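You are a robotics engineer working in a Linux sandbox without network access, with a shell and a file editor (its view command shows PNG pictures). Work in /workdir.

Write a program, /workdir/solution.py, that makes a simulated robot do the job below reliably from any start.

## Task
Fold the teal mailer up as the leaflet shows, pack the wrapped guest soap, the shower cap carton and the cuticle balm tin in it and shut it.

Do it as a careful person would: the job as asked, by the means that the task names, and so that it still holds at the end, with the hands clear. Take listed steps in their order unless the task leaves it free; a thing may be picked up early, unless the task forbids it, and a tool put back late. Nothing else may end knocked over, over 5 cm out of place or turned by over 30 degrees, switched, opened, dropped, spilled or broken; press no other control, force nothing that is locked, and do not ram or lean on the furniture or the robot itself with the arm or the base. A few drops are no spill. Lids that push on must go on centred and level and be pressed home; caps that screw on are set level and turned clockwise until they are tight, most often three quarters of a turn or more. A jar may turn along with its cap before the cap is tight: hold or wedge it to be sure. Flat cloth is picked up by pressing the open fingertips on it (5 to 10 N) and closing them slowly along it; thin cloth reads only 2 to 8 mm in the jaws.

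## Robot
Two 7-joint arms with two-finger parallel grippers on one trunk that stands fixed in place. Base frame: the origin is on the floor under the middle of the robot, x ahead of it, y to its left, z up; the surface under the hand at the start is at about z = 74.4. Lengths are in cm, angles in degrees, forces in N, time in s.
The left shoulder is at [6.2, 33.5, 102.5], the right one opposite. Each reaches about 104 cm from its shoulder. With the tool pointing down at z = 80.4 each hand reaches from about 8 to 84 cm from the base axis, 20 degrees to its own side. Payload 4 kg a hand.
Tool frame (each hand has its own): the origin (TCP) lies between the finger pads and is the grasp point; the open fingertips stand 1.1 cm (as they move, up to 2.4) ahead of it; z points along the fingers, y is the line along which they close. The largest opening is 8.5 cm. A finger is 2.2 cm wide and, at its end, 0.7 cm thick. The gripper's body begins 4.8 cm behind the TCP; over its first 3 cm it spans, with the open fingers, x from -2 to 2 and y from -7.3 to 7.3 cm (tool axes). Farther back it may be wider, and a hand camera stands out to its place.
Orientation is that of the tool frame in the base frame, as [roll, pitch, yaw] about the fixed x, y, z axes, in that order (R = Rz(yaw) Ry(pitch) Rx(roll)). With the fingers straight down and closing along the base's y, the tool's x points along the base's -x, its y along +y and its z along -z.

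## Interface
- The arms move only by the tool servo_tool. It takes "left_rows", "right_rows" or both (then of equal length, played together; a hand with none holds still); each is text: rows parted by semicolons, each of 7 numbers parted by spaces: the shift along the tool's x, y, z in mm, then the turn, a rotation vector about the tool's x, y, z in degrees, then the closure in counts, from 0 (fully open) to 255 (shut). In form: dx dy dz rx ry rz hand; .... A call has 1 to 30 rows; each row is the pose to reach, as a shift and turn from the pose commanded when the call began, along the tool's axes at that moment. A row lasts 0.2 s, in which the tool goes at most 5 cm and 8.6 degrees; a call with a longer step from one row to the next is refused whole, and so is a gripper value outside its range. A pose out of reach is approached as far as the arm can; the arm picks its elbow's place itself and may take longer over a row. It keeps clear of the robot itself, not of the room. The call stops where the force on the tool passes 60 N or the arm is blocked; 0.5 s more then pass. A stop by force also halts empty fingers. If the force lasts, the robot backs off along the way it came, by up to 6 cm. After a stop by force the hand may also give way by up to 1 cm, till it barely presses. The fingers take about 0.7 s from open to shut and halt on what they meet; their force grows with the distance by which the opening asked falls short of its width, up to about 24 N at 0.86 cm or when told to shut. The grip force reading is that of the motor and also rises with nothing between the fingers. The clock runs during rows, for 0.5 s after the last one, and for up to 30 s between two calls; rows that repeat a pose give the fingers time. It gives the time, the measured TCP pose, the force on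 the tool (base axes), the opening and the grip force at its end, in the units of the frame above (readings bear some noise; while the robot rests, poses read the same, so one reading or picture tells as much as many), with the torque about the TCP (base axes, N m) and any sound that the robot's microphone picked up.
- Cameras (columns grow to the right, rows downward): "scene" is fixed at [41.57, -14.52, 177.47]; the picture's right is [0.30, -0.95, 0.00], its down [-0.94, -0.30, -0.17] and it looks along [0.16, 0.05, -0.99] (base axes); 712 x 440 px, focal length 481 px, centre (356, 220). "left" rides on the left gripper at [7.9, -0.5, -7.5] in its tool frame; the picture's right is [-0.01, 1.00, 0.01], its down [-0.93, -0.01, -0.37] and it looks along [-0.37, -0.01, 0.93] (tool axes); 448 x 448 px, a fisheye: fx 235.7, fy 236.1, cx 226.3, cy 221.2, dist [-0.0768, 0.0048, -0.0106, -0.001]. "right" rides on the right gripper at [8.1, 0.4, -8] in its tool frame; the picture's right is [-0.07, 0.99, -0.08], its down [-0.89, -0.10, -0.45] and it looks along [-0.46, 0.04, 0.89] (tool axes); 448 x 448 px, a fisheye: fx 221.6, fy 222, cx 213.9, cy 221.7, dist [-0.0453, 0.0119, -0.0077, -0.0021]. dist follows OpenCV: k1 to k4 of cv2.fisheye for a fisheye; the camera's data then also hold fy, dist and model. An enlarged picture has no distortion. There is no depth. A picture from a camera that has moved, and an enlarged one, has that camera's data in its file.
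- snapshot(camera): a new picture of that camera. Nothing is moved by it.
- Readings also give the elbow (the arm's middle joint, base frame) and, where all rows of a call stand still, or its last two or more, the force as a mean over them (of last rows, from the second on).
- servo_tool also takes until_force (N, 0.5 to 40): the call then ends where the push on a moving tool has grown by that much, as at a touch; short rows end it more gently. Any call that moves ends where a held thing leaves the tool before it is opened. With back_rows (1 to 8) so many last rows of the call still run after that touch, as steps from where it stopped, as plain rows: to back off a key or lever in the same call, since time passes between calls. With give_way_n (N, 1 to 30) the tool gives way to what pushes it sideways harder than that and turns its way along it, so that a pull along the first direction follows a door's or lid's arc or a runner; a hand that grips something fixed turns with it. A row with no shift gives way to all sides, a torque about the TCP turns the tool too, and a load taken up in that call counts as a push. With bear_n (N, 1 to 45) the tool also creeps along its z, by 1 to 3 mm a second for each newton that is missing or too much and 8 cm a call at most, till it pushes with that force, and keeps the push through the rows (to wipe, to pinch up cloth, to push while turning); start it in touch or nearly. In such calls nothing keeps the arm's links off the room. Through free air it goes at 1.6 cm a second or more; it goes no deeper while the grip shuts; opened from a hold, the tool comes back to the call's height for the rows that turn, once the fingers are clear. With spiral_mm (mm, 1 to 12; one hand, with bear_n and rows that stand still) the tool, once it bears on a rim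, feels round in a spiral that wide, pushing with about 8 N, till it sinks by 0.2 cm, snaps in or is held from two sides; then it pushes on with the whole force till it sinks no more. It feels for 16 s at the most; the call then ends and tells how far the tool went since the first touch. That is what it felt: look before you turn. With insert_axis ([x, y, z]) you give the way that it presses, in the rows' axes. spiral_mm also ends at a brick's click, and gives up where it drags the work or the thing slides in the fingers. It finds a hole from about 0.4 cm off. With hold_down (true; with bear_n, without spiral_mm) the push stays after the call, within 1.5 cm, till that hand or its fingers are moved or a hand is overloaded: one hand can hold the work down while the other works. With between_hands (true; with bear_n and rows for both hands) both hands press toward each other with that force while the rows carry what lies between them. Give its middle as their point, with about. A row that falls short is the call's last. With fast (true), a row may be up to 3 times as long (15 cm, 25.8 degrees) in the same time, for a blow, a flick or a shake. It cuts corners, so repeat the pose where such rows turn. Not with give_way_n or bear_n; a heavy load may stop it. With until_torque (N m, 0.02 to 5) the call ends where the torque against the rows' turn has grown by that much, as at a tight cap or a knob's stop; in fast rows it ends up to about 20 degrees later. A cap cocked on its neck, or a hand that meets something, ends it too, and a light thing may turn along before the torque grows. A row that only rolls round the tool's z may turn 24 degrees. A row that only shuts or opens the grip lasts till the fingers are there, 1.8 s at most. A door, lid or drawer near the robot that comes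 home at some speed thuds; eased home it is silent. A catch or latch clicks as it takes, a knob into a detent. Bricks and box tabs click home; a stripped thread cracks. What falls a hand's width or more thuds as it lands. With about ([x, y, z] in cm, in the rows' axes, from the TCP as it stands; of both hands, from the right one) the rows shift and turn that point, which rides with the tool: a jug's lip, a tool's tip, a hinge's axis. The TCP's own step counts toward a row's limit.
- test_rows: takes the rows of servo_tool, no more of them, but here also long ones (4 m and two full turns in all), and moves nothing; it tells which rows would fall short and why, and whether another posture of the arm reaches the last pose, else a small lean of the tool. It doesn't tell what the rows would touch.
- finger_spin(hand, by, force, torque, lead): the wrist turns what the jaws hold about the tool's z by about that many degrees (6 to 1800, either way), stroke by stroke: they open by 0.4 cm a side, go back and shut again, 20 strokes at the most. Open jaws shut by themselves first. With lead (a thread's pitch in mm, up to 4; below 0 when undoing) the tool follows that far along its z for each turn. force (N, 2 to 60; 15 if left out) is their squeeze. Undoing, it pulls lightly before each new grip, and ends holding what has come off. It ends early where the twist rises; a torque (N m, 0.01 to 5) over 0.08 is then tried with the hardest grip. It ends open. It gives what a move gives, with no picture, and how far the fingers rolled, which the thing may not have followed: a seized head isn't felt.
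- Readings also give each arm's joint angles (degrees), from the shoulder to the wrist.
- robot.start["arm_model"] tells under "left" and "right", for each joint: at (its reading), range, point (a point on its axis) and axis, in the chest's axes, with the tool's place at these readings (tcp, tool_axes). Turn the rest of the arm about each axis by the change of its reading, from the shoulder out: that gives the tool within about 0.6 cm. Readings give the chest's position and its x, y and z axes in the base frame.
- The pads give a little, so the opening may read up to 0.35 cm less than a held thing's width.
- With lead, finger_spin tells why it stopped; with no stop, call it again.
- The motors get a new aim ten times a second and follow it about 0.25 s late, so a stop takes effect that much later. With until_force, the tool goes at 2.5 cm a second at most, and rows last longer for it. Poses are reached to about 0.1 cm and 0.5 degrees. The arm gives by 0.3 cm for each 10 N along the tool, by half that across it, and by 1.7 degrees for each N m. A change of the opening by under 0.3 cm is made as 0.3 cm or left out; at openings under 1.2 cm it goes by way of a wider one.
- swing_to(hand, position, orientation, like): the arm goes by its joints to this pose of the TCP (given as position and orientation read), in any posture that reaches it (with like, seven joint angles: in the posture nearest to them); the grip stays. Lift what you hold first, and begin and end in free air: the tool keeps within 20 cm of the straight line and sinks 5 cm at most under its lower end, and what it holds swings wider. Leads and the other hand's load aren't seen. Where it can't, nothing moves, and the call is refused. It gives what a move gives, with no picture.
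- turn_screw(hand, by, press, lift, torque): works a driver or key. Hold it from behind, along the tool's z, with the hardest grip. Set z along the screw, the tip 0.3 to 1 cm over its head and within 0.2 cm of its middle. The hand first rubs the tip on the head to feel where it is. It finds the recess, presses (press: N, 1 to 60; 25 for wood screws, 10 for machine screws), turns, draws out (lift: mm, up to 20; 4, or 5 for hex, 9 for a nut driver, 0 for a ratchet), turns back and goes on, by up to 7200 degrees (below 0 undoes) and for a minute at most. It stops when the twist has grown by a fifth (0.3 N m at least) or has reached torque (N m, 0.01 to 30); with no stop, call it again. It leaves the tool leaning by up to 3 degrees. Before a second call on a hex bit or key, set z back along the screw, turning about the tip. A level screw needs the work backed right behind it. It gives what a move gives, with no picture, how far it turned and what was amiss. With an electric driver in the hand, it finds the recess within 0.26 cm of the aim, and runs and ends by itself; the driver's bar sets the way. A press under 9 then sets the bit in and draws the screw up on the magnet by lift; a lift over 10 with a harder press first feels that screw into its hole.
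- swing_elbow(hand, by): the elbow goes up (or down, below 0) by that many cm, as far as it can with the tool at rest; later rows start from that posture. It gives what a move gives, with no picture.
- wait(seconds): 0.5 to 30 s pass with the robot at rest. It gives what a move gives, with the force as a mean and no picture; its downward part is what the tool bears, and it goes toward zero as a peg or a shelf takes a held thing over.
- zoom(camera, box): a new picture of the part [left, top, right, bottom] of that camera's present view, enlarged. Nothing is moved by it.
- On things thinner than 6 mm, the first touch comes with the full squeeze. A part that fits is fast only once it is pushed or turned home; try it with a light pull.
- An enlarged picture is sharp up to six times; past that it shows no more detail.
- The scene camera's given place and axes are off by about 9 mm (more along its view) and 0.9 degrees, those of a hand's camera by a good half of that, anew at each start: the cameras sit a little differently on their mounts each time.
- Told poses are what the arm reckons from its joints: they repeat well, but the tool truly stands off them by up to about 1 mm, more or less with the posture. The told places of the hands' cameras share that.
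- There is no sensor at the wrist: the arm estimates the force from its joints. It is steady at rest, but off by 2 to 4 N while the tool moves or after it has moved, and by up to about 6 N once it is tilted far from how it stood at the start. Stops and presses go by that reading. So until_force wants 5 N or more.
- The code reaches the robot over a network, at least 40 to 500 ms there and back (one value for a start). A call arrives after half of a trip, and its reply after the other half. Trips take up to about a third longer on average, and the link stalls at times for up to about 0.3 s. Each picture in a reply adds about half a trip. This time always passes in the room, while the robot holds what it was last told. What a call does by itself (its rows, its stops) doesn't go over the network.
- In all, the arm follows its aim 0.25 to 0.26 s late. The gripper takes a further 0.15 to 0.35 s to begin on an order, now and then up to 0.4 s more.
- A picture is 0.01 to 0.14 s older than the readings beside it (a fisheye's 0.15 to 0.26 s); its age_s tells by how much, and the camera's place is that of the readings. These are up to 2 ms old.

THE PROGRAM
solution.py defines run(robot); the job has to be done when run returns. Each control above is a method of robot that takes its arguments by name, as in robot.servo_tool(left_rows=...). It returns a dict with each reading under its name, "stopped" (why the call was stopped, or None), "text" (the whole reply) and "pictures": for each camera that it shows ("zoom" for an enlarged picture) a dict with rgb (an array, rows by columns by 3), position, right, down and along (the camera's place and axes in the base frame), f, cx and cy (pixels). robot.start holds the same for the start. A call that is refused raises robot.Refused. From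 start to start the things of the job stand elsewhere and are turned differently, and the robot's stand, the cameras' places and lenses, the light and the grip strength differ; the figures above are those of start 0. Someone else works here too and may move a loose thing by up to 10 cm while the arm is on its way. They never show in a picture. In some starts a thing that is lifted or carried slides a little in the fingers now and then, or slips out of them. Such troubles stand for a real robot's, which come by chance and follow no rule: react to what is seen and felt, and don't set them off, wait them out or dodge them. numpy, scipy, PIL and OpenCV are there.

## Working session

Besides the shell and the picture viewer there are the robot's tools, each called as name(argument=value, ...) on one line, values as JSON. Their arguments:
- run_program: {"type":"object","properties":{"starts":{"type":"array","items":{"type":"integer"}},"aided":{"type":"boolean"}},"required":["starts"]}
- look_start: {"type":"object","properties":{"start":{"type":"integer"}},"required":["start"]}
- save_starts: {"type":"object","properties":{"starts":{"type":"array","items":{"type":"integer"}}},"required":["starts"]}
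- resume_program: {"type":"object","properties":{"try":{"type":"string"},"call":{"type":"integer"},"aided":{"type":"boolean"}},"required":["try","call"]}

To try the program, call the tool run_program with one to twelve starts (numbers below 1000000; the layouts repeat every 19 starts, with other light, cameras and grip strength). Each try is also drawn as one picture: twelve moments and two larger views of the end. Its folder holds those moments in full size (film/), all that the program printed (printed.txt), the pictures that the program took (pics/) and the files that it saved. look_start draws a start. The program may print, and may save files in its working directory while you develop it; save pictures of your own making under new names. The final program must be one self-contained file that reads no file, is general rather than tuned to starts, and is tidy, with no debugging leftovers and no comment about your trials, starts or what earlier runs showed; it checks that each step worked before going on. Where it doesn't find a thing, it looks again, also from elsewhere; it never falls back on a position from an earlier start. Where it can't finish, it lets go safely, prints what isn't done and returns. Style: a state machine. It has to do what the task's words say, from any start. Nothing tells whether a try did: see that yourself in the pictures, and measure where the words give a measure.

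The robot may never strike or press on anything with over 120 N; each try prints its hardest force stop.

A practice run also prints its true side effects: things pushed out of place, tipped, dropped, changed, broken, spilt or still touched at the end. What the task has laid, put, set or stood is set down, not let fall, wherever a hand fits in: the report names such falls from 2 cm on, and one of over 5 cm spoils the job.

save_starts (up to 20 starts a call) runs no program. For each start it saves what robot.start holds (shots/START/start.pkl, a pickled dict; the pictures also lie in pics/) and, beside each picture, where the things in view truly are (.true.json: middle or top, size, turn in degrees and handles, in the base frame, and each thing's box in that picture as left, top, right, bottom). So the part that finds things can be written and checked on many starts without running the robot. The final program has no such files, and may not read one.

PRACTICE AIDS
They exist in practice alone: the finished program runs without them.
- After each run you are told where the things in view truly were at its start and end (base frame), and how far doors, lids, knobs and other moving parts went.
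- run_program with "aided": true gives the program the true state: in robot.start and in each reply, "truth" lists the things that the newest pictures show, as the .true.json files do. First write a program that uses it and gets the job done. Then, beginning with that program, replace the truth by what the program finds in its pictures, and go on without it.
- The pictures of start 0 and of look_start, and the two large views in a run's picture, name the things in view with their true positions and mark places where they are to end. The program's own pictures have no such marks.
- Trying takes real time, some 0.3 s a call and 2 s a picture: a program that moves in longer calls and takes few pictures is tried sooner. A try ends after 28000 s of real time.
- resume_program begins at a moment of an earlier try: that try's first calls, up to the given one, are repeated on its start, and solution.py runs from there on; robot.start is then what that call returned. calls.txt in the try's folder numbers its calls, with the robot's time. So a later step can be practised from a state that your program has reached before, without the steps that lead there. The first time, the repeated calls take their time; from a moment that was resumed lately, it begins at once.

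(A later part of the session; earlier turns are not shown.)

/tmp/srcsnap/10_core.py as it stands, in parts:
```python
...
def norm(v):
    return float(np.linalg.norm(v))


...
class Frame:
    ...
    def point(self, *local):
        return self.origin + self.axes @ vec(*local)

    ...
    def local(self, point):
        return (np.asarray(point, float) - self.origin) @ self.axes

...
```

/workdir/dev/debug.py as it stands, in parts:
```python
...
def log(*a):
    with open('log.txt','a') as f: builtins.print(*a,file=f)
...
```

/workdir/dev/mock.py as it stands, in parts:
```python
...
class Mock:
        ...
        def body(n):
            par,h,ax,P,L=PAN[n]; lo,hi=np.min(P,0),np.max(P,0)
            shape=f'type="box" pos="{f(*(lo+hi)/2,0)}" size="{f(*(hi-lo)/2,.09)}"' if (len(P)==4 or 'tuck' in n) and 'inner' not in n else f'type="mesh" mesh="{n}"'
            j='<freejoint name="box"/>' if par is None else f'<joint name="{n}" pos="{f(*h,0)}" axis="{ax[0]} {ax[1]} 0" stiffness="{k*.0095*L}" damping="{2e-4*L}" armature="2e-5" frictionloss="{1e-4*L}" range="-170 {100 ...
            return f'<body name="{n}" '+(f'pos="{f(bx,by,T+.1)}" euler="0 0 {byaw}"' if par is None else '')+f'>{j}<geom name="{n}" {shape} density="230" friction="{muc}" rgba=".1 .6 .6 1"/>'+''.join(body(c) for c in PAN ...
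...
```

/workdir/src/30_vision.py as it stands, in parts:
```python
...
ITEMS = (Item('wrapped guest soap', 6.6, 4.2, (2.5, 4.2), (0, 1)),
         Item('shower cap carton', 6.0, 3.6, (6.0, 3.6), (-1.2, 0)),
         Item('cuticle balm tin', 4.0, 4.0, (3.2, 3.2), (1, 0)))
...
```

```bash
cd /workdir/dev; cat > t1.py <<'EOF'
import os
PICS=False
_ds=dbg_state; _n=Counter()
def dbg_state(job,name):
    _n[name]+=1
    sc=eval(os.environ['SCEN'])
    if name=='check_contents' and _n[name]==sc[0]:
        import mujoco
        it=[i for i in ITEMS if norm(job.box.local(MOCK.d.body(i.name).xpos*100)[:2])>12][0]
        a=MOCK.m.jnt_qposadr[MOCK.m.body(it.name).jntadr[0]]
        p=job.box.point(sc[1],sc[2],sc[4] if len(sc)>4 else 2)/100
        q=Rotation.from_euler('z',job.box.yaw+sc[3],degrees=True).as_quat()
        MOCK.d.qpos[a:a+7]=[*p,q[3],*q[:3]]; mujoco.mj_forward(MOCK.m,MOCK.d); log('SETBACK teleport',it.name)
    _ds(job,name)
EOF
(SCEN="(2,13.5,0,80)" ./M t1.py "layout=17,muc=.27,quiet=1" > /tmp/a1.txt 2>&1 &
SCEN="(1,1,1,40)" ./M t1.py "layout=17,muc=.27,quiet=1" > /tmp/a2.txt 2>&1 &
SCEN="(2,-1,-1.5,10)" ./M t1.py "layout=17,muc=.27,quiet=1" > /tmp/a3.txt 2>&1 &
SCEN="(3,-14,-3,10)" ./M t1.py "layout=17,muc=.27,quiet=1" > /tmp/a4.txt 2>&1 & wait); nproc
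for i in 1 2 3 4; do echo "--- $i"; sed -n '/teleport/,$p' /tmp/a$i.txt | grep -v '^  item\|^fit' | ./C 230 | head -30; done
```

```text
2
--- 1
SETBACK teleport shower cap carton
== check_contents #298 wide 57
== pack_item #307 wide 55
== check_contents #313 wide 55
== pack_item #329 wide 55
gripped 11.1 |M[0. 0.5 0.1] -0 0 bw=84 fw=84  >> r.pad0/scc:11 r.pad1/scc:11
set down |M[0. 0.4 0.1] -1 0 bw=84 fw=84 wra[ 5. -0.8 1.1] -2 sho[-2.6 -0.3 1.1] 0  >> r.pad0/scc:11 r.pad1/scc:11
pushed |M[0. 0.4 0.1] -1 0 bw=84 fw=84 wra[ 5. -0.8 1.1] -2 sho[-5.2 -0.4 1.1] -0  >> base/scc:2 r.pad0/scc:1
== check_contents #361 wide 55
== pack_item #379 wide 55
gripped 12.9 |M[0. 0.5 0.1] 0 0 bw=84 fw=84  >> l.pad0/cbt:13 l.pad1/cbt:13
set down |M[-0. 0.5 0.1] 0 0 bw=84 fw=84 wra[ 5. -0.7 1.1] 0 sho[-5.4 -0.5 1.1] 4 cut[-0.3 -0.5 1. ] 76  >> l.pad0/cbt:13 l.pad1/cbt:13
== check_contents #408 wide 55
== turn_wings_in #417 wide 55
wings taken |M[-0.1 -0.1 0.1] -0 0 fw=84  >> l.pad0/llw:25 l.pad1/llw:29 r.pad0/rlw:24 r.pad1/rlw:24 WARN {'l:wide': 61.5, 'r:wide': 61.6}
wings in |M[0. 0. 0.1] 0 0 fw=84 llw=97 l=45 rlw=98  >> l.pad0/llw:33 l.pad1/llw:30 r.pad0/rlw:27 r.pad1/rlw:26
released |M[-0. 0.1 0.1] 0 0 fw=84 llw=98 l=43  >> l.link0/tf:1 l.pad0/llw:30 l.pad1/llw:32 lfe/lwt:2 r.pad0/rlw:2
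== bend_tuck_flap #437 wide 62
tuck taken |M[0. 0.1 0.1] 0 0 fw=84 llw=97 l=43  >> l.link0/tf:1 l.pad0/llw:40 l.pad1/llw:41 lfe/lwt:2 r.pad0/tf:24 r.pad1/tf:24 rfe/rwt:2
released |M[0. 0.1 0.1] 0 0 fw=84 l=43  >> l.pad1/llw:1 lfe/lwt:2 r.pad0/tf:24 r.pad1/tf:24
rim |M[0. 0.1 0.1] 0 0 fw=84 l=43  >> l.pad0/lwt:6 l.pad1/lwt:6 lfe/lwt:2 r.pad0/tf:24 r.pad1/tf:24
tuck bent |M[0. 0.1 0.1] 0 0 fw=84 l=42 tf=94  >> l.pad0/lwt:5 l.pad1/lwt:6 lfe/lwt:2 r.pad0/tf:24 r.pad1/tf:24
tuck free |M[0. 0.1 0.1] 0 0 fw=84 l=46 tf=46  >> l.pad0/lwt:5 l.pad1/lwt:6 lfe/lwt:2 r.pad0/tf:24 r.pad1/tf:24
== shut_lid #449 wide 49
tuck under |M[0.1 0.1 0.1] 0 0 bw=84 fw=84 l=61 tf=106  >> l.pad0/lwt:5 l.pad1/lwt:6 lbe/lwt:2 lfe/lwt:2 r.pad0/tf:2
tuck in |M[0.1 0.1 0.1] 0 0 bw=84 fw=84 l=77 tf=102  >> l.pad0/lwt:5 l.pad1/lwt:5 lbe/lwt:2 lfe/lwt:2 r.pad0/tf:2
half |M[0.1 0.1 0.1] 0 0 bw=85 fw=84 l=82 tf=90  >> l.pad0/lwt:5 l.pad1/lwt:5 lbe/lwt:2 lfe/lwt:3 r.pad0/tf:2 r.pad1/lid:1
pressed |M[0.1 0.1 0.1] 0 0 bw=86 fw=84 l=95 tf=83  >> l.pad0/lwt:5 l.pad1/lwt:5 lfe/lwt:3 r.pad1/lid:1
shut |M[0.1 0.1 0.1] 0 0 bw=86 fw=84 l=95 tf=83 wra[ 3.9 -1.3 1.1] 3 sho[-5.8 -1.3 1.1] -0 cut[-0.8 -1.5 1. ] 74  >> l.pad0/lwt:5 l.pad1/lwt:5 lfe/lwt:2
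shut_lid: the lid has not stayed shut
--- 2
SETBACK teleport wrapped guest soap  >> r.pad0/fw:24 r.pad1/fw:24
== check_contents #255 wide 50
pushed |M[-0. 0.5 0.1] 0 0 bw=84 fw=84 wra[3.8 2. 1.1] -53  >> r.pad1/wgs:1
== check_contents #272 wide 55
== pack_item #281 wide 55
gripped 11.1 |M[-0. 0.5 0.1] 0 0 bw=84 fw=84  >> r.pad0/scc:11 r.pad1/scc:11
set down |M[-0. 0.4 0.1] -0 0 bw=84 fw=84 wra[3.8 1.8 1.1] -53 sho[-2.6 -0.4 1.1] 0  >> r.pad0/scc:11 r.pad1/scc:11
pushed |M[-0. 0.4 0.1] -0 0 bw=84 fw=84 wra[3.8 1.8 1.1] -53 sho[-2.6 -0.4 1.1] 0  >> base/wgs:10 r.pad0/wgs:5 r.pad1/wgs:5
== check_contents #312 wide 55
pushed |M[-0. 0.4 0.1] -0 0 bw=84 fw=84 wra[3.8 1.8 1.1] -53 sho[-2.6 -0.4 1.1] -0  >> base/wgs:10 r.pad0/wgs:5 r.pad1/wgs:5
== check_contents #326 wide 55
pushed |M[-0. 0.4 0.1] -0 0 bw=84 fw=84 wra[3.8 1.8 1.1] -53 sho[-2.6 -0.4 1.1] -0  >> base/wgs:10 r.pad0/wgs:5 r.pad1/wgs:5
== check_contents #340 wide 55
== pack_item #349 wide 55
gripped 12.9 |M[-0. 0.4 0.1] -1 0 bw=84 fw=84  >> l.pad0/cbt:13 l.pad1/cbt:13
set down |M[0. 0.5 0.1] 0 0 bw=84 fw=84 wra[3.8 2. 1.1] -53 sho[-2.5 -0.3 1.1] 1 cut[-0.3 -0.6 2.8] 76  >> base/scc:3 base/wgs:15 cbt/scc:3 cbt/wgs:15 l.pad0/cbt:14 l.pad1/cbt:13
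== check_contents #378 wide 55
== turn_wings_in #387 wide 55
wings taken |M[-0.1 -0.2 0.1] -0 0 fw=84  >> cbt/wgs:2 l.pad0/llw:27 l.pad1/llw:26 r.pad0/rlw:24 r.pad1/rlw:24 WARN {'l:wide': 61.6, 'r:wide': 61.5}
wings in |M[0. 0.1 0.1] 0 0 fw=84 llw=98 l=44 rlw=98  >> cbt/wgs:2 l.pad0/llw:26 l.pad1/llw:27 r.pad0/rlw:29 r.pad1/rlw:25
released |M[-0. 0.1 0.1] 0 0 fw=84 llw=98 l=43  >> l.pad0/llw:37 l.pad1/llw:38 lfe/lwt:2 r.pad0/rlw:1
== bend_tuck_flap #407 wide 62
tuck taken |M[0. 0.2 0.1] 0 0 fw=84 llw=97 l=43  >> base/scc:2 base/wgs:3 l.link0/tf:2 l.pad0/llw:39 l.pad1/llw:41 lfe/lwt:2 r.pad0/tf:24 r.pad1/tf:24
released |M[0. 0.1 0.1] 0 0 fw=84 l=43  >> l.pad1/llw:2 lfe/lwt:2 r.pad0/tf:24 r.pad1/tf:24
rim |M[0. 0.1 0.1] 0 0 fw=84 l=43  >> l.pad0/lwt:5 l.pad1/lwt:6 lfe/lwt:2 r.pad0/tf:24 r.pad1/tf:24
tuck bent |M[0. 0.1 0.1] 0 0 fw=84 l=42 tf=94  >> l.pad0/lwt:5 l.pad1/lwt:6 lfe/lwt:2 r.pad0/tf:24 r.pad1/tf:24
tuck free |M[0. 0.1 0.1] 0 0 fw=84 l=46 tf=46  >> l.pad0/lwt:5 l.pad1/lwt:6 lfe/lwt:2 r.pad0/tf:24 r.pad1/tf:24
== shut_lid #419 wide 49
tuck under |M[0.1 0.1 0.1] 0 0 bw=84 fw=84 l=61 tf=106  >> l.pad0/lwt:5 l.pad1/lwt:6 lbe/lwt:2 lfe/lwt:2 r.pad0/tf:2
tuck in |M[0.1 0.1 0.1] 0 0 bw=84 fw=84 l=77 tf=103  >> l.pad0/lwt:5 l.pad1/lwt:5 lbe/lwt:2 lfe/lwt:2 r.pad0/tf:2
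--- 3
SETBACK teleport shower cap carton
== check_contents #298 wide 57
pushed |M[-0. 0.4 0.1] -1 0 bw=84 fw=84 wra[ 4.8 -0.5 1.1] -0 sho[-1. -1.5 1.1] -80  >> base/wgs:10 r.pad0/wgs:5 r.pad1/wgs:5
== check_contents #312 wide 55
pushed |M[-0. 0.4 0.1] -1 0 bw=84 fw=84 wra[ 4.8 -0.5 1.1] -0 sho[-1. -1.5 1.1] -80  >> base/wgs:10 r.pad0/wgs:5 r.pad1/wgs:5
== check_contents #326 wide 55
== pack_item #335 wide 55
gripped 12.9 |M[-0. 0.5 0.1] 0 0 bw=84 fw=84  >> l.pad0/cbt:13 l.pad1/cbt:13
pack_item: the way down into the box is not free
SETBACK the way down into the box is not free |M[-0. 0.5 0.1] 0 0 bw=84 fw=84  >> base/wgs:10 cbt/wgs:10 l.pad0/cbt:14 l.pad1/cbt:13
== check_contents #366 wide 55  >> base/wgs:9 cbt/wgs:9 l.pad0/cbt:13 l.pad1/cbt:13
== turn_wings_in #373 wide 55
wings taken |M[-0. -0.3 0.1] 0 0 fw=84 l=2  >> base/wgs:2 l.pad0/llw:26 l.pad1/llw:24 r.pad0/rlw:33 r.pad1/rlw:35 WARN {'l:wide': 61.5, 'r:wide': 61.6}
wings in |M[0. 0.2 0.1] 0 0 fw=84 llw=98 l=43 rlw=98  >> base/wgs:2 cbt/wgs:4 l.pad0/llw:31 l.pad1/llw:28 r.pad0/rlw:27 r.pad1/rlw:28
released |M[-0. 0.2 0.1] 0 0 fw=84 llw=98 l=43  >> l.pad0/llw:32 l.pad1/llw:34 lfe/lwt:2 r.pad0/rlw:1
== bend_tuck_flap #393 wide 62
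tuck taken |M[-0. 0.2 0.1] 0 0 fw=84 llw=98 l=43  >> l.pad0/llw:37 l.pad1/llw:38 lfe/lwt:2 r.pad0/tf:24 r.pad1/tf:24
released |M[0. 0.1 0.1] 0 0 fw=84 l=43  >> l.pad1/llw:2 lfe/lwt:2 r.pad0/tf:24 r.pad1/tf:24
rim |M[0. 0.1 0.1] 0 0 fw=84 l=43  >> l.pad0/lwt:5 l.pad1/lwt:6 r.pad0/tf:24 r.pad1/tf:24
tuck bent |M[0. 0.1 0.1] 0 0 fw=84 l=42 tf=94  >> l.pad0/lwt:5 l.pad1/lwt:6 lfe/lwt:2 r.pad0/tf:24 r.pad1/tf:24
tuck free |M[0. 0.1 0.1] 0 0 fw=84 l=46 tf=46  >> l.pad0/lwt:5 l.pad1/lwt:6 lfe/lwt:2 r.pad0/tf:24 r.pad1/tf:24
== shut_lid #405 wide 49
tuck under |M[0.1 0.1 0.1] 0 0 bw=84 fw=84 l=61 tf=105  >> l.pad0/lwt:5 l.pad1/lwt:6 lbe/lwt:2 lfe/lwt:2 r.pad0/tf:2 r.pad1/lid:1
tuck in |M[0.1 0.1 0.1] 0 0 bw=84 fw=84 l=77 tf=102  >> l.pad0/lwt:5 l.pad1/lwt:5 lbe/lwt:2 lfe/lwt:2 r.pad0/tf:2
half |M[0.1 0.1 0.1] 0 0 bw=85 fw=84 l=82 tf=90  >> l.pad0/lwt:5 l.pad1/lwt:5 lbe/lwt:2 lfe/lwt:2 r.pad0/tf:2 r.pad1/lid:1
pressed |M[0.1 0.1 0.1] 0 0 bw=86 fw=84 l=95 tf=84  >> l.pad0/lwt:5 l.pad1/lwt:5 lfe/lwt:3 r.pad1/lid:1
shut |M[0.1 0.1 0.1] 0 0 bw=86 fw=84 l=95 tf=84 wra[ 4.1 -1.5 1.1] -2 sho[-1.6 -2.4 1.1] -81 cut[ 1.5 -1.8 2.8] 72  >> l.pad0/lwt:5 l.pad1/lwt:5 lfe/lwt:2
shut_lid: the lid has not stayed shut
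SETBACK the lid has not stayed shut |M[ 0. -0.4 0.1] -0 0 bw=86 fw=84 l=95 tf=84
== shut_lid #426 wide 56  >>  WARN {'l:swing': 'dev4 sink4 [-14  19  -5  96 -20  71  85]', 'r:swing': 'dev4 sink4 [-13  18  -4  97 -21  69  81]'}
--- 4
SETBACK teleport cuticle balm tin
== check_contents #339 wide 55
pushed |M[-0. 0.4 0.1] -1 0 bw=84 fw=84 wra[ 4.8 -0.5 1.1] -0 sho[-5.2 -0.4 1.1] -0
== check_contents #354 wide 55
pushed |M[-0. 0.4 0.1] -1 0 bw=84 fw=84 wra[ 4.8 -0.5 1.1] -0 sho[-5.2 -0.4 1.1] -0
== check_contents #369 wide 55
== pack_item #378 wide 55
== check_contents #384 wide 55
pushed |M[-0. 0.5 0.1] 0 0 bw=84 fw=84 wra[ 5. -0.5 1.1] 1 sho[-5.5 -0.8 1.1] 3  >> r.pad1/wgs:0
== check_contents #406 wide 59
== pack_item #415 wide 55
gripped 12.9 |M[-0. 0.5 0.1] 0 0 bw=84 fw=84  >> l.pad0/cbt:13 l.pad1/cbt:13
set down |M[-0. 0.5 0.1] 0 0 bw=84 fw=84 wra[ 5.1 -0.6 1.1] 0 sho[-5.5 -0.8 1.1] 3 cut[-0.2 -0.5 1. ] -34  >> l.pad0/cbt:13 l.pad1/cbt:13
== check_contents #444 wide 55
== turn_wings_in #462 wide 55
wings taken |M[ 0. -0.4 0.1] 0 0 bw=86 fw=84 l=3  >> l.pad0/llw:24 l.pad1/llw:26 r.pad0/rlw:24 r.pad1/rlw:24 WARN {'l:wide': 61.6, 'r:wide': 61.5}
wings in |M[-0. 0.2 0.1] -0 0 fw=84 llw=98 l=43 rlw=98  >> l.pad0/llw:28 l.pad1/llw:26 r.pad0/rlw:27 r.pad1/rlw:29
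released |M[-0. 0.2 0.1] 0 0 fw=84 llw=98 l=43  >> base/wgs:2 l.pad0/llw:31 l.pad1/llw:32 lfe/lwt:2 r.pad0/rlw:2
== bend_tuck_flap #482 wide 62
tuck taken |M[-0. 0.2 0.1] 0 0 fw=84 llw=98 l=43  >> base/wgs:2 l.pad0/llw:36 l.pad1/llw:38 lfe/lwt:2 r.pad0/tf:24 r.pad1/tf:24
released |M[0. 0.1 0.1] 0 0 fw=84 l=43  >> l.pad1/llw:1 lfe/lwt:2 r.pad0/tf:24 r.pad1/tf:24
rim |M[0. 0.1 0.1] 0 0 fw=84 l=43  >> l.pad0/lwt:6 l.pad1/lwt:6 r.pad0/tf:24 r.pad1/tf:24
tuck bent |M[0. 0.1 0.1] 0 0 fw=84 l=42 tf=94  >> l.pad0/lwt:5 l.pad1/lwt:6 lfe/lwt:2 r.pad0/tf:24 r.pad1/tf:24
tuck free |M[0. 0.1 0.1] 0 0 fw=84 l=46 tf=46  >> l.pad0/lwt:5 l.pad1/lwt:6 lfe/lwt:2 r.pad0/tf:24 r.pad1/tf:24
== shut_lid #494 wide 49
tuck under |M[0.1 0.1 0.1] 0 0 bw=84 fw=84 l=61 tf=105  >> l.pad0/lwt:5 l.pad1/lwt:6 lbe/lwt:2 lfe/lwt:2 r.pad0/tf:2 r.pad1/lid:1
tuck in |M[0.1 0.2 0.1] 0 0 bw=84 fw=84 l=77 tf=102  >> l.pad0/lwt:5 l.pad1/lwt:5 lbe/lwt:2 lfe/lwt:2 r.pad0/tf:2
half |M[0.1 0.2 0.1] 0 0 bw=85 fw=84 l=82 tf=90  >> l.pad0/lwt:5 l.pad1/lwt:5 lbe/lwt:2 lfe/lwt:3 r.pad0/tf:2 r.pad1/lid:1
pressed |M[0.1 0.2 0.1] 0 0 bw=86 fw=84 l=95 tf=84  >> l.pad0/lwt:5 l.pad1/lwt:5 lfe/lwt:3 r.pad1/lid:1
shut |M[0.1 0.2 0.1] 0 0 bw=86 fw=84 l=95 tf=84 wra[ 4.1 -1.3 1.1] -2 sho[-6.4 -1.9 1.1] -6 cut[-0.9 -1.4 1. ] -39  >> l.pad0/lwt:5 l.pad1/lwt:5 lfe/lwt:2
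```

```bash
cd /workdir; dev/B nopic.py
```

```text
(no output)
```

run_program(starts=[36,38,39,40,41,42,43,44,45,46], aided=true)

```text
start 36: the program ran to its end; ended at 1057 s after 562 calls; force stops 0; side effects: none; picture: runs/055_start36/film.png
truly, at the start (base frame, cm): teal mailer middle [51.9, 2.8, 74.9], turned -97.0 degrees; wrapped guest soap middle [64.2, -23.4, 75.7], turned -145.0 degrees; teal mailer inside top [52.3, 2.8, 75.0], turned -97.0 degrees; shower cap carton middle [40.5, -25.9, 75.7], turned -27.0 degrees; cuticle balm tin middle [47.4, 33.3, 75.6], turned -134.0 degrees; teal mailer left front ear middle [45.1, 15.5, 74.9], turned to -0.0 degrees (shut 90.0, open 0.0); teal mailer left outer wall middle [53.4, 15.2, 74.9], turned to -0.0 degrees (shut 90.0, open 0.0); teal mailer front wall middle [43.5, 3.8, 74.9], turned to 0.0 degrees (shut 90.0, open 0.0); teal mailer left wall top middle [53.8, 18.3, 74.9], turned to 0.0 degrees (shut 90.0, open 0.0); teal mailer left inner wall middle [54.2, 21.4, 74.9], turned to 0.0 degrees (shut 90.0, open 0.0); teal mailer right inner wall middle [49.7, -15.8, 74.9], turned to 0.0 degrees (shut 90.0, open 0.0); teal mailer right wall top middle [50.1, -12.7, 74.9], turned to 0.0 degrees (shut 90.0, open 0.0); teal mailer left back ear middle [61.6, 13.5, 74.9], turned to 0.0 degrees (shut 90.0, open 0.0); teal mailer right outer wall middle [50.4, -9.6, 74.9], turned to -0.0 degrees (shut 90.0, open 0.0); teal mailer back wall middle [60.4, 1.8, 74.9], turned to -0.0 degrees (shut 90.0, open 0.0); teal mailer right front ear middle [42.3, -7.9, 74.9], turned to -0.0 degrees (shut 90.0, open 0.0)
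truly, at the end (base frame, cm): teal mailer middle [57.3, -0.1, 74.9], turned -90.0 degrees; wrapped guest soap middle [56.6, -6.2, 75.9], turned -3.0 degrees; shower cap carton middle [56.4, 5.7, 75.9], turned -179.0 degrees; teal mailer right wall top middle [57.3, -9.4, 80.7], turned to 87.9 degrees (shut 90.0, open 0.0); teal mailer left wall top middle [57.4, 9.3, 80.7], turned to 88.0 degrees (shut 90.0, open 0.0); teal mailer right outer wall middle [57.3, -9.7, 77.8], turned to 89.6 degrees (shut 90.0, open 0.0); teal mailer right lid wing middle [57.1, -8.9, 78.4], turned to 88.6 degrees (shut 90.0, open 0.0); teal mailer left outer wall middle [57.4, 9.5, 77.8], turned to 89.6 degrees (shut 90.0, open 0.0); teal mailer right inner wall middle [57.3, -9.2, 77.9], turned to 91.8 degrees (shut 90.0, open 0.0); teal mailer left lid wing middle [57.2, 8.8, 78.4], turned to 88.2 degrees (shut 90.0, open 0.0); teal mailer left inner wall middle [57.4, 9.1, 77.9], turned to 92.0 degrees (shut 90.0, open 0.0); teal mailer lid middle [57.3, -0.1, 80.6], turned to 90.0 degrees (shut 90.0, open 0.0); teal mailer tuck flap middle [51.9, 0.0, 77.9], turned to 89.6 degrees (shut 90.0, open 0.0); teal mailer front wall middle [51.7, 0.0, 77.8], turned to 89.1 degrees (shut 90.0, open 0.0); teal mailer back wall middle [62.9, -0.1, 77.8], turned to 91.3 degrees (shut 90.0, open 0.0)
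truly, parts that move: teal mailer left front ear turns from 90 (shut) to 0 (open) degrees: -0 at the start, -0 to 172 on the way, 89.5 at the end; teal mailer left outer wall turns from 90 (shut) to 0 (open) degrees: -0 at the start, -0.6 to 90.4 on the way, 89.6 at the end; teal mailer front wall turns from 90 (shut) to 0 (open) degrees: 0 at the start, -49.9 to 136.3 on the way, 89.1 at the end; teal mailer left wall top turns from 90 (shut) to 0 (open) degrees: 0 at the start, 0 to 103.5 on the way, 88 at the end; teal mailer left inner wall turns from 90 (shut) to 0 (open) degrees: 0 at the start, 0 to 104.1 on the way, 92 at the end; teal mailer right inner wall turns from 90 (shut) to 0 (open) degrees: 0 at the start, 0 to 107.9 on the way, 91.8 at the end; teal mailer right wall top turns from 90 (shut) to 0 (open) degrees: 0 at the start, 0 to 99.7 on the way, 87.9 at the end; teal mailer left back ear turns from 90 (shut) to 0 (open) degrees: 0 at the start, 0 to 172 on the way, 89.5 at the end
pack_item: what the hand held has slipped out
pack_item: what the hand held has slipped out
The mailer is folded, packed and shut.

start 38: the program ran to its end; ended at 862 s after 486 calls; force stops 0; side effects: none; picture: runs/055_start38/film.png
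truly, at the start (base frame, cm): teal mailer middle [50.8, -11.2, 74.5], turned -49.0 degrees; wrapped guest soap middle [58.1, -38.7, 75.2], turned 179.0 degrees; teal mailer inside top [51.2, -11.0, 74.6], turned -49.0 degrees; shower cap carton middle [45.4, -46.1, 75.2], turned 33.0 degrees; cuticle balm tin middle [72.4, 17.0, 75.2], turned -150.0 degrees; teal mailer right front ear middle [52.2, -25.6, 74.5], turned to -0.0 degrees (shut 90.0, open 0.0); teal mailer left inner wall middle [38.7, 3.0, 74.5], turned to -0.0 degrees (shut 90.0, open 0.0); teal mailer left wall top middle [40.7, 0.6, 74.5], turned to -0.0 degrees (shut 90.0, open 0.0); teal mailer left outer wall middle [42.7, -1.7, 74.5], turned to -0.0 degrees (shut 90.0, open 0.0); teal mailer left front ear middle [36.8, -7.7, 74.5], turned to -0.0 degrees (shut 90.0, open 0.0); teal mailer left back ear middle [49.5, 3.2, 74.5], turned to 0.0 degrees (shut 90.0, open 0.0); teal mailer right inner wall middle [63.0, -25.4, 74.5], turned to 0.0 degrees (shut 90.0, open 0.0); teal mailer right wall top middle [61.0, -23.1, 74.5], turned to 0.0 degrees (shut 90.0, open 0.0); teal mailer right outer wall middle [59.0, -20.7, 74.5], turned to -0.0 degrees (shut 90.0, open 0.0); teal mailer front wall middle [44.4, -16.7, 74.5], turned to 0.0 degrees (shut 90.0, open 0.0); teal mailer left lid wing middle [56.7, 8.2, 74.5], turned to 0.0 degrees (shut 90.0, open 0.0)
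truly, at the end (base frame, cm): teal mailer middle [57.7, -0.4, 74.5], turned -90.0 degrees; wrapped guest soap middle [57.1, -6.1, 75.4], turned -1.0 degrees; teal mailer inside top [58.1, -0.4, 74.6], turned -90.0 degrees; shower cap carton middle [56.9, 5.5, 75.4], turned -179.0 degrees; cuticle balm tin middle [56.9, -0.1, 75.4], turned 62.0 degrees; teal mailer right wall top middle [57.7, -9.8, 80.3], turned to 88.0 degrees (shut 90.0, open 0.0); teal mailer left wall top middle [57.6, 9.0, 80.3], turned to 87.9 degrees (shut 90.0, open 0.0); teal mailer right lid wing middle [57.5, -9.2, 78.1], turned to 88.8 degrees (shut 90.0, open 0.0); teal mailer right outer wall middle [57.7, -10.0, 77.4], turned to 89.5 degrees (shut 90.0, open 0.0); teal mailer right inner wall middle [57.7, -9.5, 77.4], turned to 91.4 degrees (shut 90.0, open 0.0); teal mailer left lid wing middle [57.4, 8.4, 78.1], turned to 88.5 degrees (shut 90.0, open 0.0); teal mailer left outer wall middle [57.6, 9.2, 77.4], turned to 89.5 degrees (shut 90.0, open 0.0); teal mailer left inner wall middle [57.6, 8.7, 77.4], turned to 91.7 degrees (shut 90.0, open 0.0); teal mailer lid middle [57.6, -0.4, 80.3], turned to 88.4 degrees (shut 90.0, open 0.0); teal mailer tuck flap middle [52.2, -0.4, 77.7], turned to 91.2 degrees (shut 90.0, open 0.0); teal mailer front wall middle [52.0, -0.4, 77.3], turned to 89.1 degrees (shut 90.0, open 0.0)
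truly, parts that move: teal mailer right front ear turns from 90 (shut) to 0 (open) degrees: -0 at the start, -0 to 171.8 on the way, 89.5 at the end; teal mailer left inner wall turns from 90 (shut) to 0 (open) degrees: -0 at the start, -0 to 101.9 on the way, 91.7 at the end; teal mailer left wall top turns from 90 (shut) to 0 (open) degrees: -0 at the start, -0 to 103.4 on the way, 87.9 at the end; teal mailer left outer wall turns from 90 (shut) to 0 (open) degrees: -0 at the start, -0.5 to 90.4 on the way, 89.5 at the end; teal mailer left front ear turns from 90 (shut) to 0 (open) degrees: -0 at the start, -0 to 172 on the way, 89.5 at the end; teal mailer left back ear turns from 90 (shut) to 0 (open) degrees: 0 at the start, 0 to 172 on the way, 89.5 at the end; teal mailer right inner wall turns from 90 (shut) to 0 (open) degrees: 0 at the start, 0 to 104.9 on the way, 91.4 at the end; teal mailer right wall top turns from 90 (shut) to 0 (open) degrees: 0 at the start, 0 to 103 on the way, 88 at the end
pack_item: what the hand held has slipped out
pack_item: what the hand held has slipped out
The mailer is folded, packed and shut.

start 39: the program ran to its end; ended at 859 s after 414 calls; force stops 0; side effects: none; picture: runs/055_start39/film.png
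truly, at the start (base frame, cm): teal mailer middle [52.4, -5.7, 73.8], turned 156.0 degrees; wrapped guest soap middle [32.3, -37.4, 74.6], turned -119.0 degrees; teal mailer inside top [52.3, -6.0, 73.9], turned 156.0 degrees; shower cap carton middle [67.2, 17.6, 74.5], turned 81.0 degrees; cuticle balm tin middle [52.2, -43.2, 74.6], turned -55.0 degrees; teal mailer right front ear middle [45.0, 6.7, 73.8], turned to -0.0 degrees (shut 90.0, open 0.0); teal mailer right outer wall middle [41.0, -0.6, 73.8], turned to -0.0 degrees (shut 90.0, open 0.0); teal mailer right wall top middle [38.2, 0.7, 73.8], turned to -0.0 degrees (shut 90.0, open 0.0); teal mailer right inner wall middle [35.3, 1.9, 73.8], turned to -0.0 degrees (shut 90.0, open 0.0); teal mailer front wall middle [55.9, 2.1, 73.8], turned to 0.0 degrees (shut 90.0, open 0.0); teal mailer tuck flap middle [42.3, -28.5, 73.8], turned to -0.0 degrees (shut 90.0, open 0.0); teal mailer right back ear middle [38.3, -8.5, 73.8], turned to 0.0 degrees (shut 90.0, open 0.0); teal mailer left lid wing middle [55.5, -25.7, 73.8], turned to 0.0 degrees (shut 90.0, open 0.0); teal mailer back wall middle [49.0, -13.4, 73.8], turned to -0.0 degrees (shut 90.0, open 0.0); teal mailer lid middle [45.6, -21.1, 73.8], turned to -0.0 degrees (shut 90.0, open 0.0); teal mailer left front ear middle [66.6, -2.8, 73.8], turned to -0.0 degrees (shut 90.0, open 0.0)
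truly, at the end (base frame, cm): teal mailer right wall top middle [57.5, -9.5, 79.6], turned to 87.6 degrees (shut 90.0, open 0.0); teal mailer left wall top middle [57.5, 9.3, 79.6], turned to 87.5 degrees (shut 90.0, open 0.0); teal mailer right lid wing middle [57.3, -8.9, 77.4], turned to 88.1 degrees (shut 90.0, open 0.0); teal mailer right outer wall middle [57.5, -9.7, 76.7], turned to 89.6 degrees (shut 90.0, open 0.0); teal mailer left lid wing middle [57.3, 8.7, 77.4], turned to 88.3 degrees (shut 90.0, open 0.0); teal mailer left outer wall middle [57.5, 9.5, 76.7], turned to 89.6 degrees (shut 90.0, open 0.0); teal mailer right inner wall middle [57.5, -9.2, 76.8], turned to 92.5 degrees (shut 90.0, open 0.0); teal mailer left inner wall middle [57.5, 9.0, 76.8], turned to 92.4 degrees (shut 90.0, open 0.0); teal mailer lid middle [57.5, -0.1, 79.6], turned to 88.5 degrees (shut 90.0, open 0.0); teal mailer tuck flap middle [52.0, -0.1, 77.0], turned to 91.1 degrees (shut 90.0, open 0.0); teal mailer front wall middle [51.8, -0.1, 76.7], turned to 89.1 degrees (shut 90.0, open 0.0); teal mailer back wall middle [63.0, -0.1, 76.7], turned to 91.3 degrees (shut 90.0, open 0.0)
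truly, parts that move: teal mailer right front ear turns from 90 (shut) to 0 (open) degrees: -0 at the start, -0 to 172 on the way, 89.5 at the end; teal mailer right outer wall turns from 90 (shut) to 0 (open) degrees: -0 at the start, -1.1 to 90.4 on the way, 89.6 at the end; teal mailer right wall top turns from 90 (shut) to 0 (open) degrees: -0 at the start, -0 to 103.7 on the way, 87.6 at the end; teal mailer right inner wall turns from 90 (shut) to 0 (open) degrees: -0 at the start, -0 to 106.2 on the way, 92.5 at the end; teal mailer front wall turns from 90 (shut) to 0 (open) degrees: 0 at the start, -50.6 to 132.4 on the way, 89.1 at the end; teal mailer tuck flap turns from 90 (shut) to 0 (open) degrees: -0 at the start, -0 to 113.9 on the way, 91.1 at the end; teal mailer right back ear turns from 90 (shut) to 0 (open) degrees: 0 at the start, 0 to 172 on the way, 89.5 at the end; teal mailer left lid wing turns from 90 (shut) to 0 (open) degrees: 0 at the start, -0.6 to 97.7 on the way, 88.3 at the end
The mailer is folded, packed and shut.

start 40: the program ran to its end; ended at 819 s after 473 calls; force stops 0; side effects: none; picture: runs/055_start40/film.png
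truly, at the start (base frame, cm): teal mailer middle [68.5, -1.9, 73.1], turned 133.0 degrees; wrapped guest soap middle [53.3, -34.7, 73.8], turned 179.0 degrees; teal mailer inside top [68.2, -2.2, 73.2], turned 133.0 degrees; shower cap carton middle [60.3, 30.6, 73.8], turned 62.0 degrees; cuticle balm tin middle [80.7, -24.3, 73.8], turned 155.0 degrees; teal mailer right inner wall middle [55.8, 11.8, 73.1], turned to 0.0 degrees (shut 90.0, open 0.0); teal mailer right wall top middle [57.9, 9.6, 73.1], turned to 0.0 degrees (shut 90.0, open 0.0); teal mailer right outer wall middle [60.0, 7.3, 73.1], turned to -0.0 degrees (shut 90.0, open 0.0); teal mailer right front ear middle [66.6, 12.4, 73.1], turned to -0.0 degrees (shut 90.0, open 0.0); teal mailer right back ear middle [54.4, 1.1, 73.1], turned to 0.0 degrees (shut 90.0, open 0.0); teal mailer left lid wing middle [63.4, -21.5, 73.1], turned to 0.0 degrees (shut 90.0, open 0.0); teal mailer tuck flap middle [50.1, -18.9, 73.1], turned to -0.0 degrees (shut 90.0, open 0.0); teal mailer right lid wing middle [48.5, -5.5, 73.1], turned to 0.0 degrees (shut 90.0, open 0.0); teal mailer lid middle [56.1, -13.4, 73.1], turned to -0.0 degrees (shut 90.0, open 0.0); teal mailer left back ear middle [70.4, -16.3, 73.1], turned to 0.0 degrees (shut 90.0, open 0.0); teal mailer front wall middle [74.7, 3.8, 73.1], turned to 0.0 degrees (shut 90.0, open 0.0)
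truly, at the end (base frame, cm): teal mailer right wall top middle [57.6, -9.6, 78.9], turned to 87.9 degrees (shut 90.0, open 0.0); teal mailer left wall top middle [57.9, 9.1, 78.9], turned to 87.7 degrees (shut 90.0, open 0.0); teal mailer right lid wing middle [57.4, -9.0, 76.7], turned to 88.9 degrees (shut 90.0, open 0.0); teal mailer right outer wall middle [57.6, -9.9, 76.0], turned to 89.5 degrees (shut 90.0, open 0.0); teal mailer left lid wing middle [57.7, 8.6, 76.7], turned to 88.6 degrees (shut 90.0, open 0.0); teal mailer left outer wall middle [57.9, 9.3, 76.0], turned to 89.6 degrees (shut 90.0, open 0.0); teal mailer left inner wall middle [57.8, 8.9, 76.1], turned to 91.9 degrees (shut 90.0, open 0.0); teal mailer lid middle [57.7, -0.3, 78.9], turned to 89.1 degrees (shut 90.0, open 0.0); teal mailer tuck flap middle [52.3, -0.2, 76.2], turned to 90.5 degrees (shut 90.0, open 0.0); teal mailer front wall middle [52.1, -0.2, 76.0], turned to 89.1 degrees (shut 90.0, open 0.0); teal mailer back wall middle [63.3, -0.3, 76.0], turned to 91.3 degrees (shut 90.0, open 0.0)
truly, parts that move: teal mailer right inner wall turns from 90 (shut) to 0 (open) degrees: 0 at the start, 0 to 102.2 on the way, 91.4 at the end; teal mailer right wall top turns from 90 (shut) to 0 (open) degrees: 0 at the start, -0.1 to 103.4 on the way, 87.9 at the end; teal mailer right outer wall turns from 90 (shut) to 0 (open) degrees: -0 at the start, -0.5 to 90.4 on the way, 89.5 at the end; teal mailer right front ear turns from 90 (shut) to 0 (open) degrees: -0 at the start, -0 to 171.4 on the way, 89.5 at the end; teal mailer right back ear turns from 90 (shut) to 0 (open) degrees: 0 at the start, 0 to 172 on the way, 89.5 at the end; teal mailer left lid wing turns from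 90 (shut) to 0 (open) degrees: 0 at the start, -0.1 to 97.9 on the way, 88.6 at the end; teal mailer tuck flap turns from 90 (shut) to 0 (open) degrees: -0 at the start, -0.9 to 112.1 on the way, 90.5 at the end; teal mailer right lid wing turns from 90 (shut) to 0 (open) degrees: 0 at the start, -8.4 to 97.7 on the way, 88.9 at the end
The mailer is folded, packed and shut.

start 41: the program ran to its end; ended at 894 s after 420 calls; force stops 0; side effects: none; picture: runs/055_start41/film.png
truly, at the start (base frame, cm): teal mailer middle [48.8, -3.0, 75.0], turned -126.0 degrees; wrapped guest soap middle [53.7, -35.9, 75.7], turned 97.0 degrees; teal mailer inside top [49.1, -3.2, 75.1], turned -126.0 degrees; shower cap carton middle [58.2, 28.8, 75.7], turned -92.0 degrees; cuticle balm tin middle [63.2, -33.4, 75.7], turned -25.0 degrees; teal mailer right back ear middle [48.5, -17.4, 75.0], turned to 0.0 degrees (shut 90.0, open 0.0); teal mailer right lid wing middle [56.1, -21.9, 75.0], turned to 0.0 degrees (shut 90.0, open 0.0); teal mailer left front ear middle [49.0, 11.5, 75.0], turned to -0.0 degrees (shut 90.0, open 0.0); teal mailer right inner wall middle [37.7, -18.1, 75.0], turned to 0.0 degrees (shut 90.0, open 0.0); teal mailer right wall top middle [39.5, -15.6, 75.0], turned to 0.0 degrees (shut 90.0, open 0.0); teal mailer front wall middle [41.9, 2.0, 75.0], turned to 0.0 degrees (shut 90.0, open 0.0); teal mailer right outer wall middle [41.4, -13.1, 75.0], turned to -0.0 degrees (shut 90.0, open 0.0); teal mailer left outer wall middle [56.1, 7.1, 75.0], turned to -0.0 degrees (shut 90.0, open 0.0); teal mailer left wall top middle [58.0, 9.6, 75.0], turned to 0.0 degrees (shut 90.0, open 0.0); teal mailer left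 inner wall middle [59.8, 12.1, 75.0], turned to 0.0 degrees (shut 90.0, open 0.0); teal mailer lid middle [62.4, -12.9, 75.0], turned to -0.0 degrees (shut 90.0, open 0.0)
truly, at the end (base frame, cm): teal mailer right wall top middle [58.1, -9.6, 80.8], turned to 88.3 degrees (shut 90.0, open 0.0); teal mailer left wall top middle [57.6, 9.2, 80.8], turned to 88.3 degrees (shut 90.0, open 0.0); teal mailer right outer wall middle [58.1, -9.8, 77.9], turned to 89.5 degrees (shut 90.0, open 0.0); teal mailer right lid wing middle [57.9, -9.0, 78.5], turned to 88.9 degrees (shut 90.0, open 0.0); teal mailer left outer wall middle [57.6, 9.4, 77.9], turned to 89.6 degrees (shut 90.0, open 0.0); teal mailer left lid wing middle [57.5, 8.6, 78.5], turned to 88.4 degrees (shut 90.0, open 0.0); teal mailer right inner wall middle [58.0, -9.3, 77.9], turned to 91.0 degrees (shut 90.0, open 0.0); teal mailer left inner wall middle [57.6, 8.9, 77.9], turned to 91.5 degrees (shut 90.0, open 0.0); teal mailer lid middle [57.8, -0.2, 80.7], turned to 89.7 degrees (shut 90.0, open 0.0); teal mailer tuck flap middle [52.4, -0.3, 78.0], turned to 89.9 degrees (shut 90.0, open 0.0); teal mailer front wall middle [52.2, -0.3, 77.8], turned to 89.1 degrees (shut 90.0, open 0.0); teal mailer back wall middle [63.4, -0.1, 77.9], turned to 91.3 degrees (shut 90.0, open 0.0)
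truly, parts that move: teal mailer right back ear turns from 90 (shut) to 0 (open) degrees: 0 at the start, 0 to 172 on the way, 89.5 at the end; teal mailer right lid wing turns from 90 (shut) to 0 (open) degrees: 0 at the start, -6.9 to 97.8 on the way, 88.9 at the end; teal mailer left front ear turns from 90 (shut) to 0 (open) degrees: -0 at the start, -0 to 172 on the way, 89.5 at the end; teal mailer right inner wall turns from 90 (shut) to 0 (open) degrees: 0 at the start, 0 to 106.7 on the way, 91 at the end; teal mailer right wall top turns from 90 (shut) to 0 (open) degrees: 0 at the start, -0.1 to 103.4 on the way, 88.3 at the end; teal mailer front wall turns from 90 (shut) to 0 (open) degrees: 0 at the start, -50 to 128.7 on the way, 89.1 at the end; teal mailer right outer wall turns from 90 (shut) to 0 (open) degrees: -0 at the start, -0.7 to 90.4 on the way, 89.5 at the end; teal mailer left outer wall turns from 90 (shut) to 0 (open) degrees: -0 at the start, -0.9 to 90.4 on the way, 89.6 at the end
The mailer is folded, packed and shut.

start 42: the program ran to its end; ended at 697 s after 403 calls; force stops 0; side effects: none; picture: runs/055_start42/film.png
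truly, at the start (base frame, cm): teal mailer middle [58.2, 1.6, 73.2], turned -34.0 degrees; wrapped guest soap middle [56.1, 39.6, 73.9], turned 126.0 degrees; teal mailer inside top [58.5, 1.9, 73.3], turned -34.0 degrees; shower cap carton middle [60.8, -29.9, 74.0], turned -18.0 degrees; cuticle balm tin middle [53.5, -23.3, 74.0], turned 1.0 degrees; teal mailer left back ear middle [53.1, 15.1, 73.2], turned to 0.0 degrees (shut 90.0, open 0.0); teal mailer left lid wing middle [58.6, 21.9, 73.2], turned to 0.0 degrees (shut 90.0, open 0.0); teal mailer left wall top middle [45.2, 10.3, 73.2], turned to 0.0 degrees (shut 90.0, open 0.0); teal mailer left inner wall middle [42.7, 12.0, 73.2], turned to 0.0 degrees (shut 90.0, open 0.0); teal mailer left outer wall middle [47.8, 8.6, 73.2], turned to -0.0 degrees (shut 90.0, open 0.0); teal mailer back wall middle [63.0, 8.7, 73.2], turned to -0.0 degrees (shut 90.0, open 0.0); teal mailer lid middle [67.6, 15.7, 73.2], turned to -0.0 degrees (shut 90.0, open 0.0); teal mailer front wall middle [53.5, -5.4, 73.2], turned to 0.0 degrees (shut 90.0, open 0.0); teal mailer right front ear middle [63.4, -11.9, 73.2], turned to -0.0 degrees (shut 90.0, open 0.0); teal mailer left front ear middle [43.8, 1.2, 73.2], turned to -0.0 degrees (shut 90.0, open 0.0); teal mailer tuck flap middle [72.1, 22.4, 73.2], turned to -0.0 degrees (shut 90.0, open 0.0)
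truly, at the end (base frame, cm): teal mailer middle [57.5, -0.3, 73.2], turned -90.0 degrees; wrapped guest soap middle [56.8, -5.8, 74.1], turned -1.0 degrees; teal mailer inside top [57.9, -0.3, 73.3], turned -90.0 degrees; shower cap carton middle [56.5, 5.6, 74.2], turned -178.0 degrees; cuticle balm tin middle [56.6, 0.1, 74.2], turned 120.0 degrees; teal mailer right wall top middle [57.5, -9.6, 79.1], turned to 87.9 degrees (shut 90.0, open 0.0); teal mailer left wall top middle [57.4, 9.1, 79.1], turned to 87.8 degrees (shut 90.0, open 0.0); teal mailer right front ear middle [54.3, -9.6, 76.0], turned to 89.5 degrees (shut 90.0, open 0.0); teal mailer left front ear middle [54.3, 9.1, 76.0], turned to 89.5 degrees (shut 90.0, open 0.0); teal mailer right outer wall middle [57.5, -9.9, 76.2], turned to 89.6 degrees (shut 90.0, open 0.0); teal mailer right lid wing middle [57.4, -9.1, 76.7], turned to 88.3 degrees (shut 90.0, open 0.0); teal mailer left outer wall middle [57.4, 9.3, 76.2], turned to 89.6 degrees (shut 90.0, open 0.0); teal mailer right inner wall middle [57.5, -9.4, 76.2], turned to 92.0 degrees (shut 90.0, open 0.0); teal mailer left lid wing middle [57.3, 8.5, 76.7], turned to 88.3 degrees (shut 90.0, open 0.0); teal mailer left inner wall middle [57.4, 8.8, 76.2], turned to 92.2 degrees (shut 90.0, open 0.0); teal mailer right back ear middle [60.6, -9.6, 75.9], turned to 89.5 degrees (shut 90.0, open 0.0)
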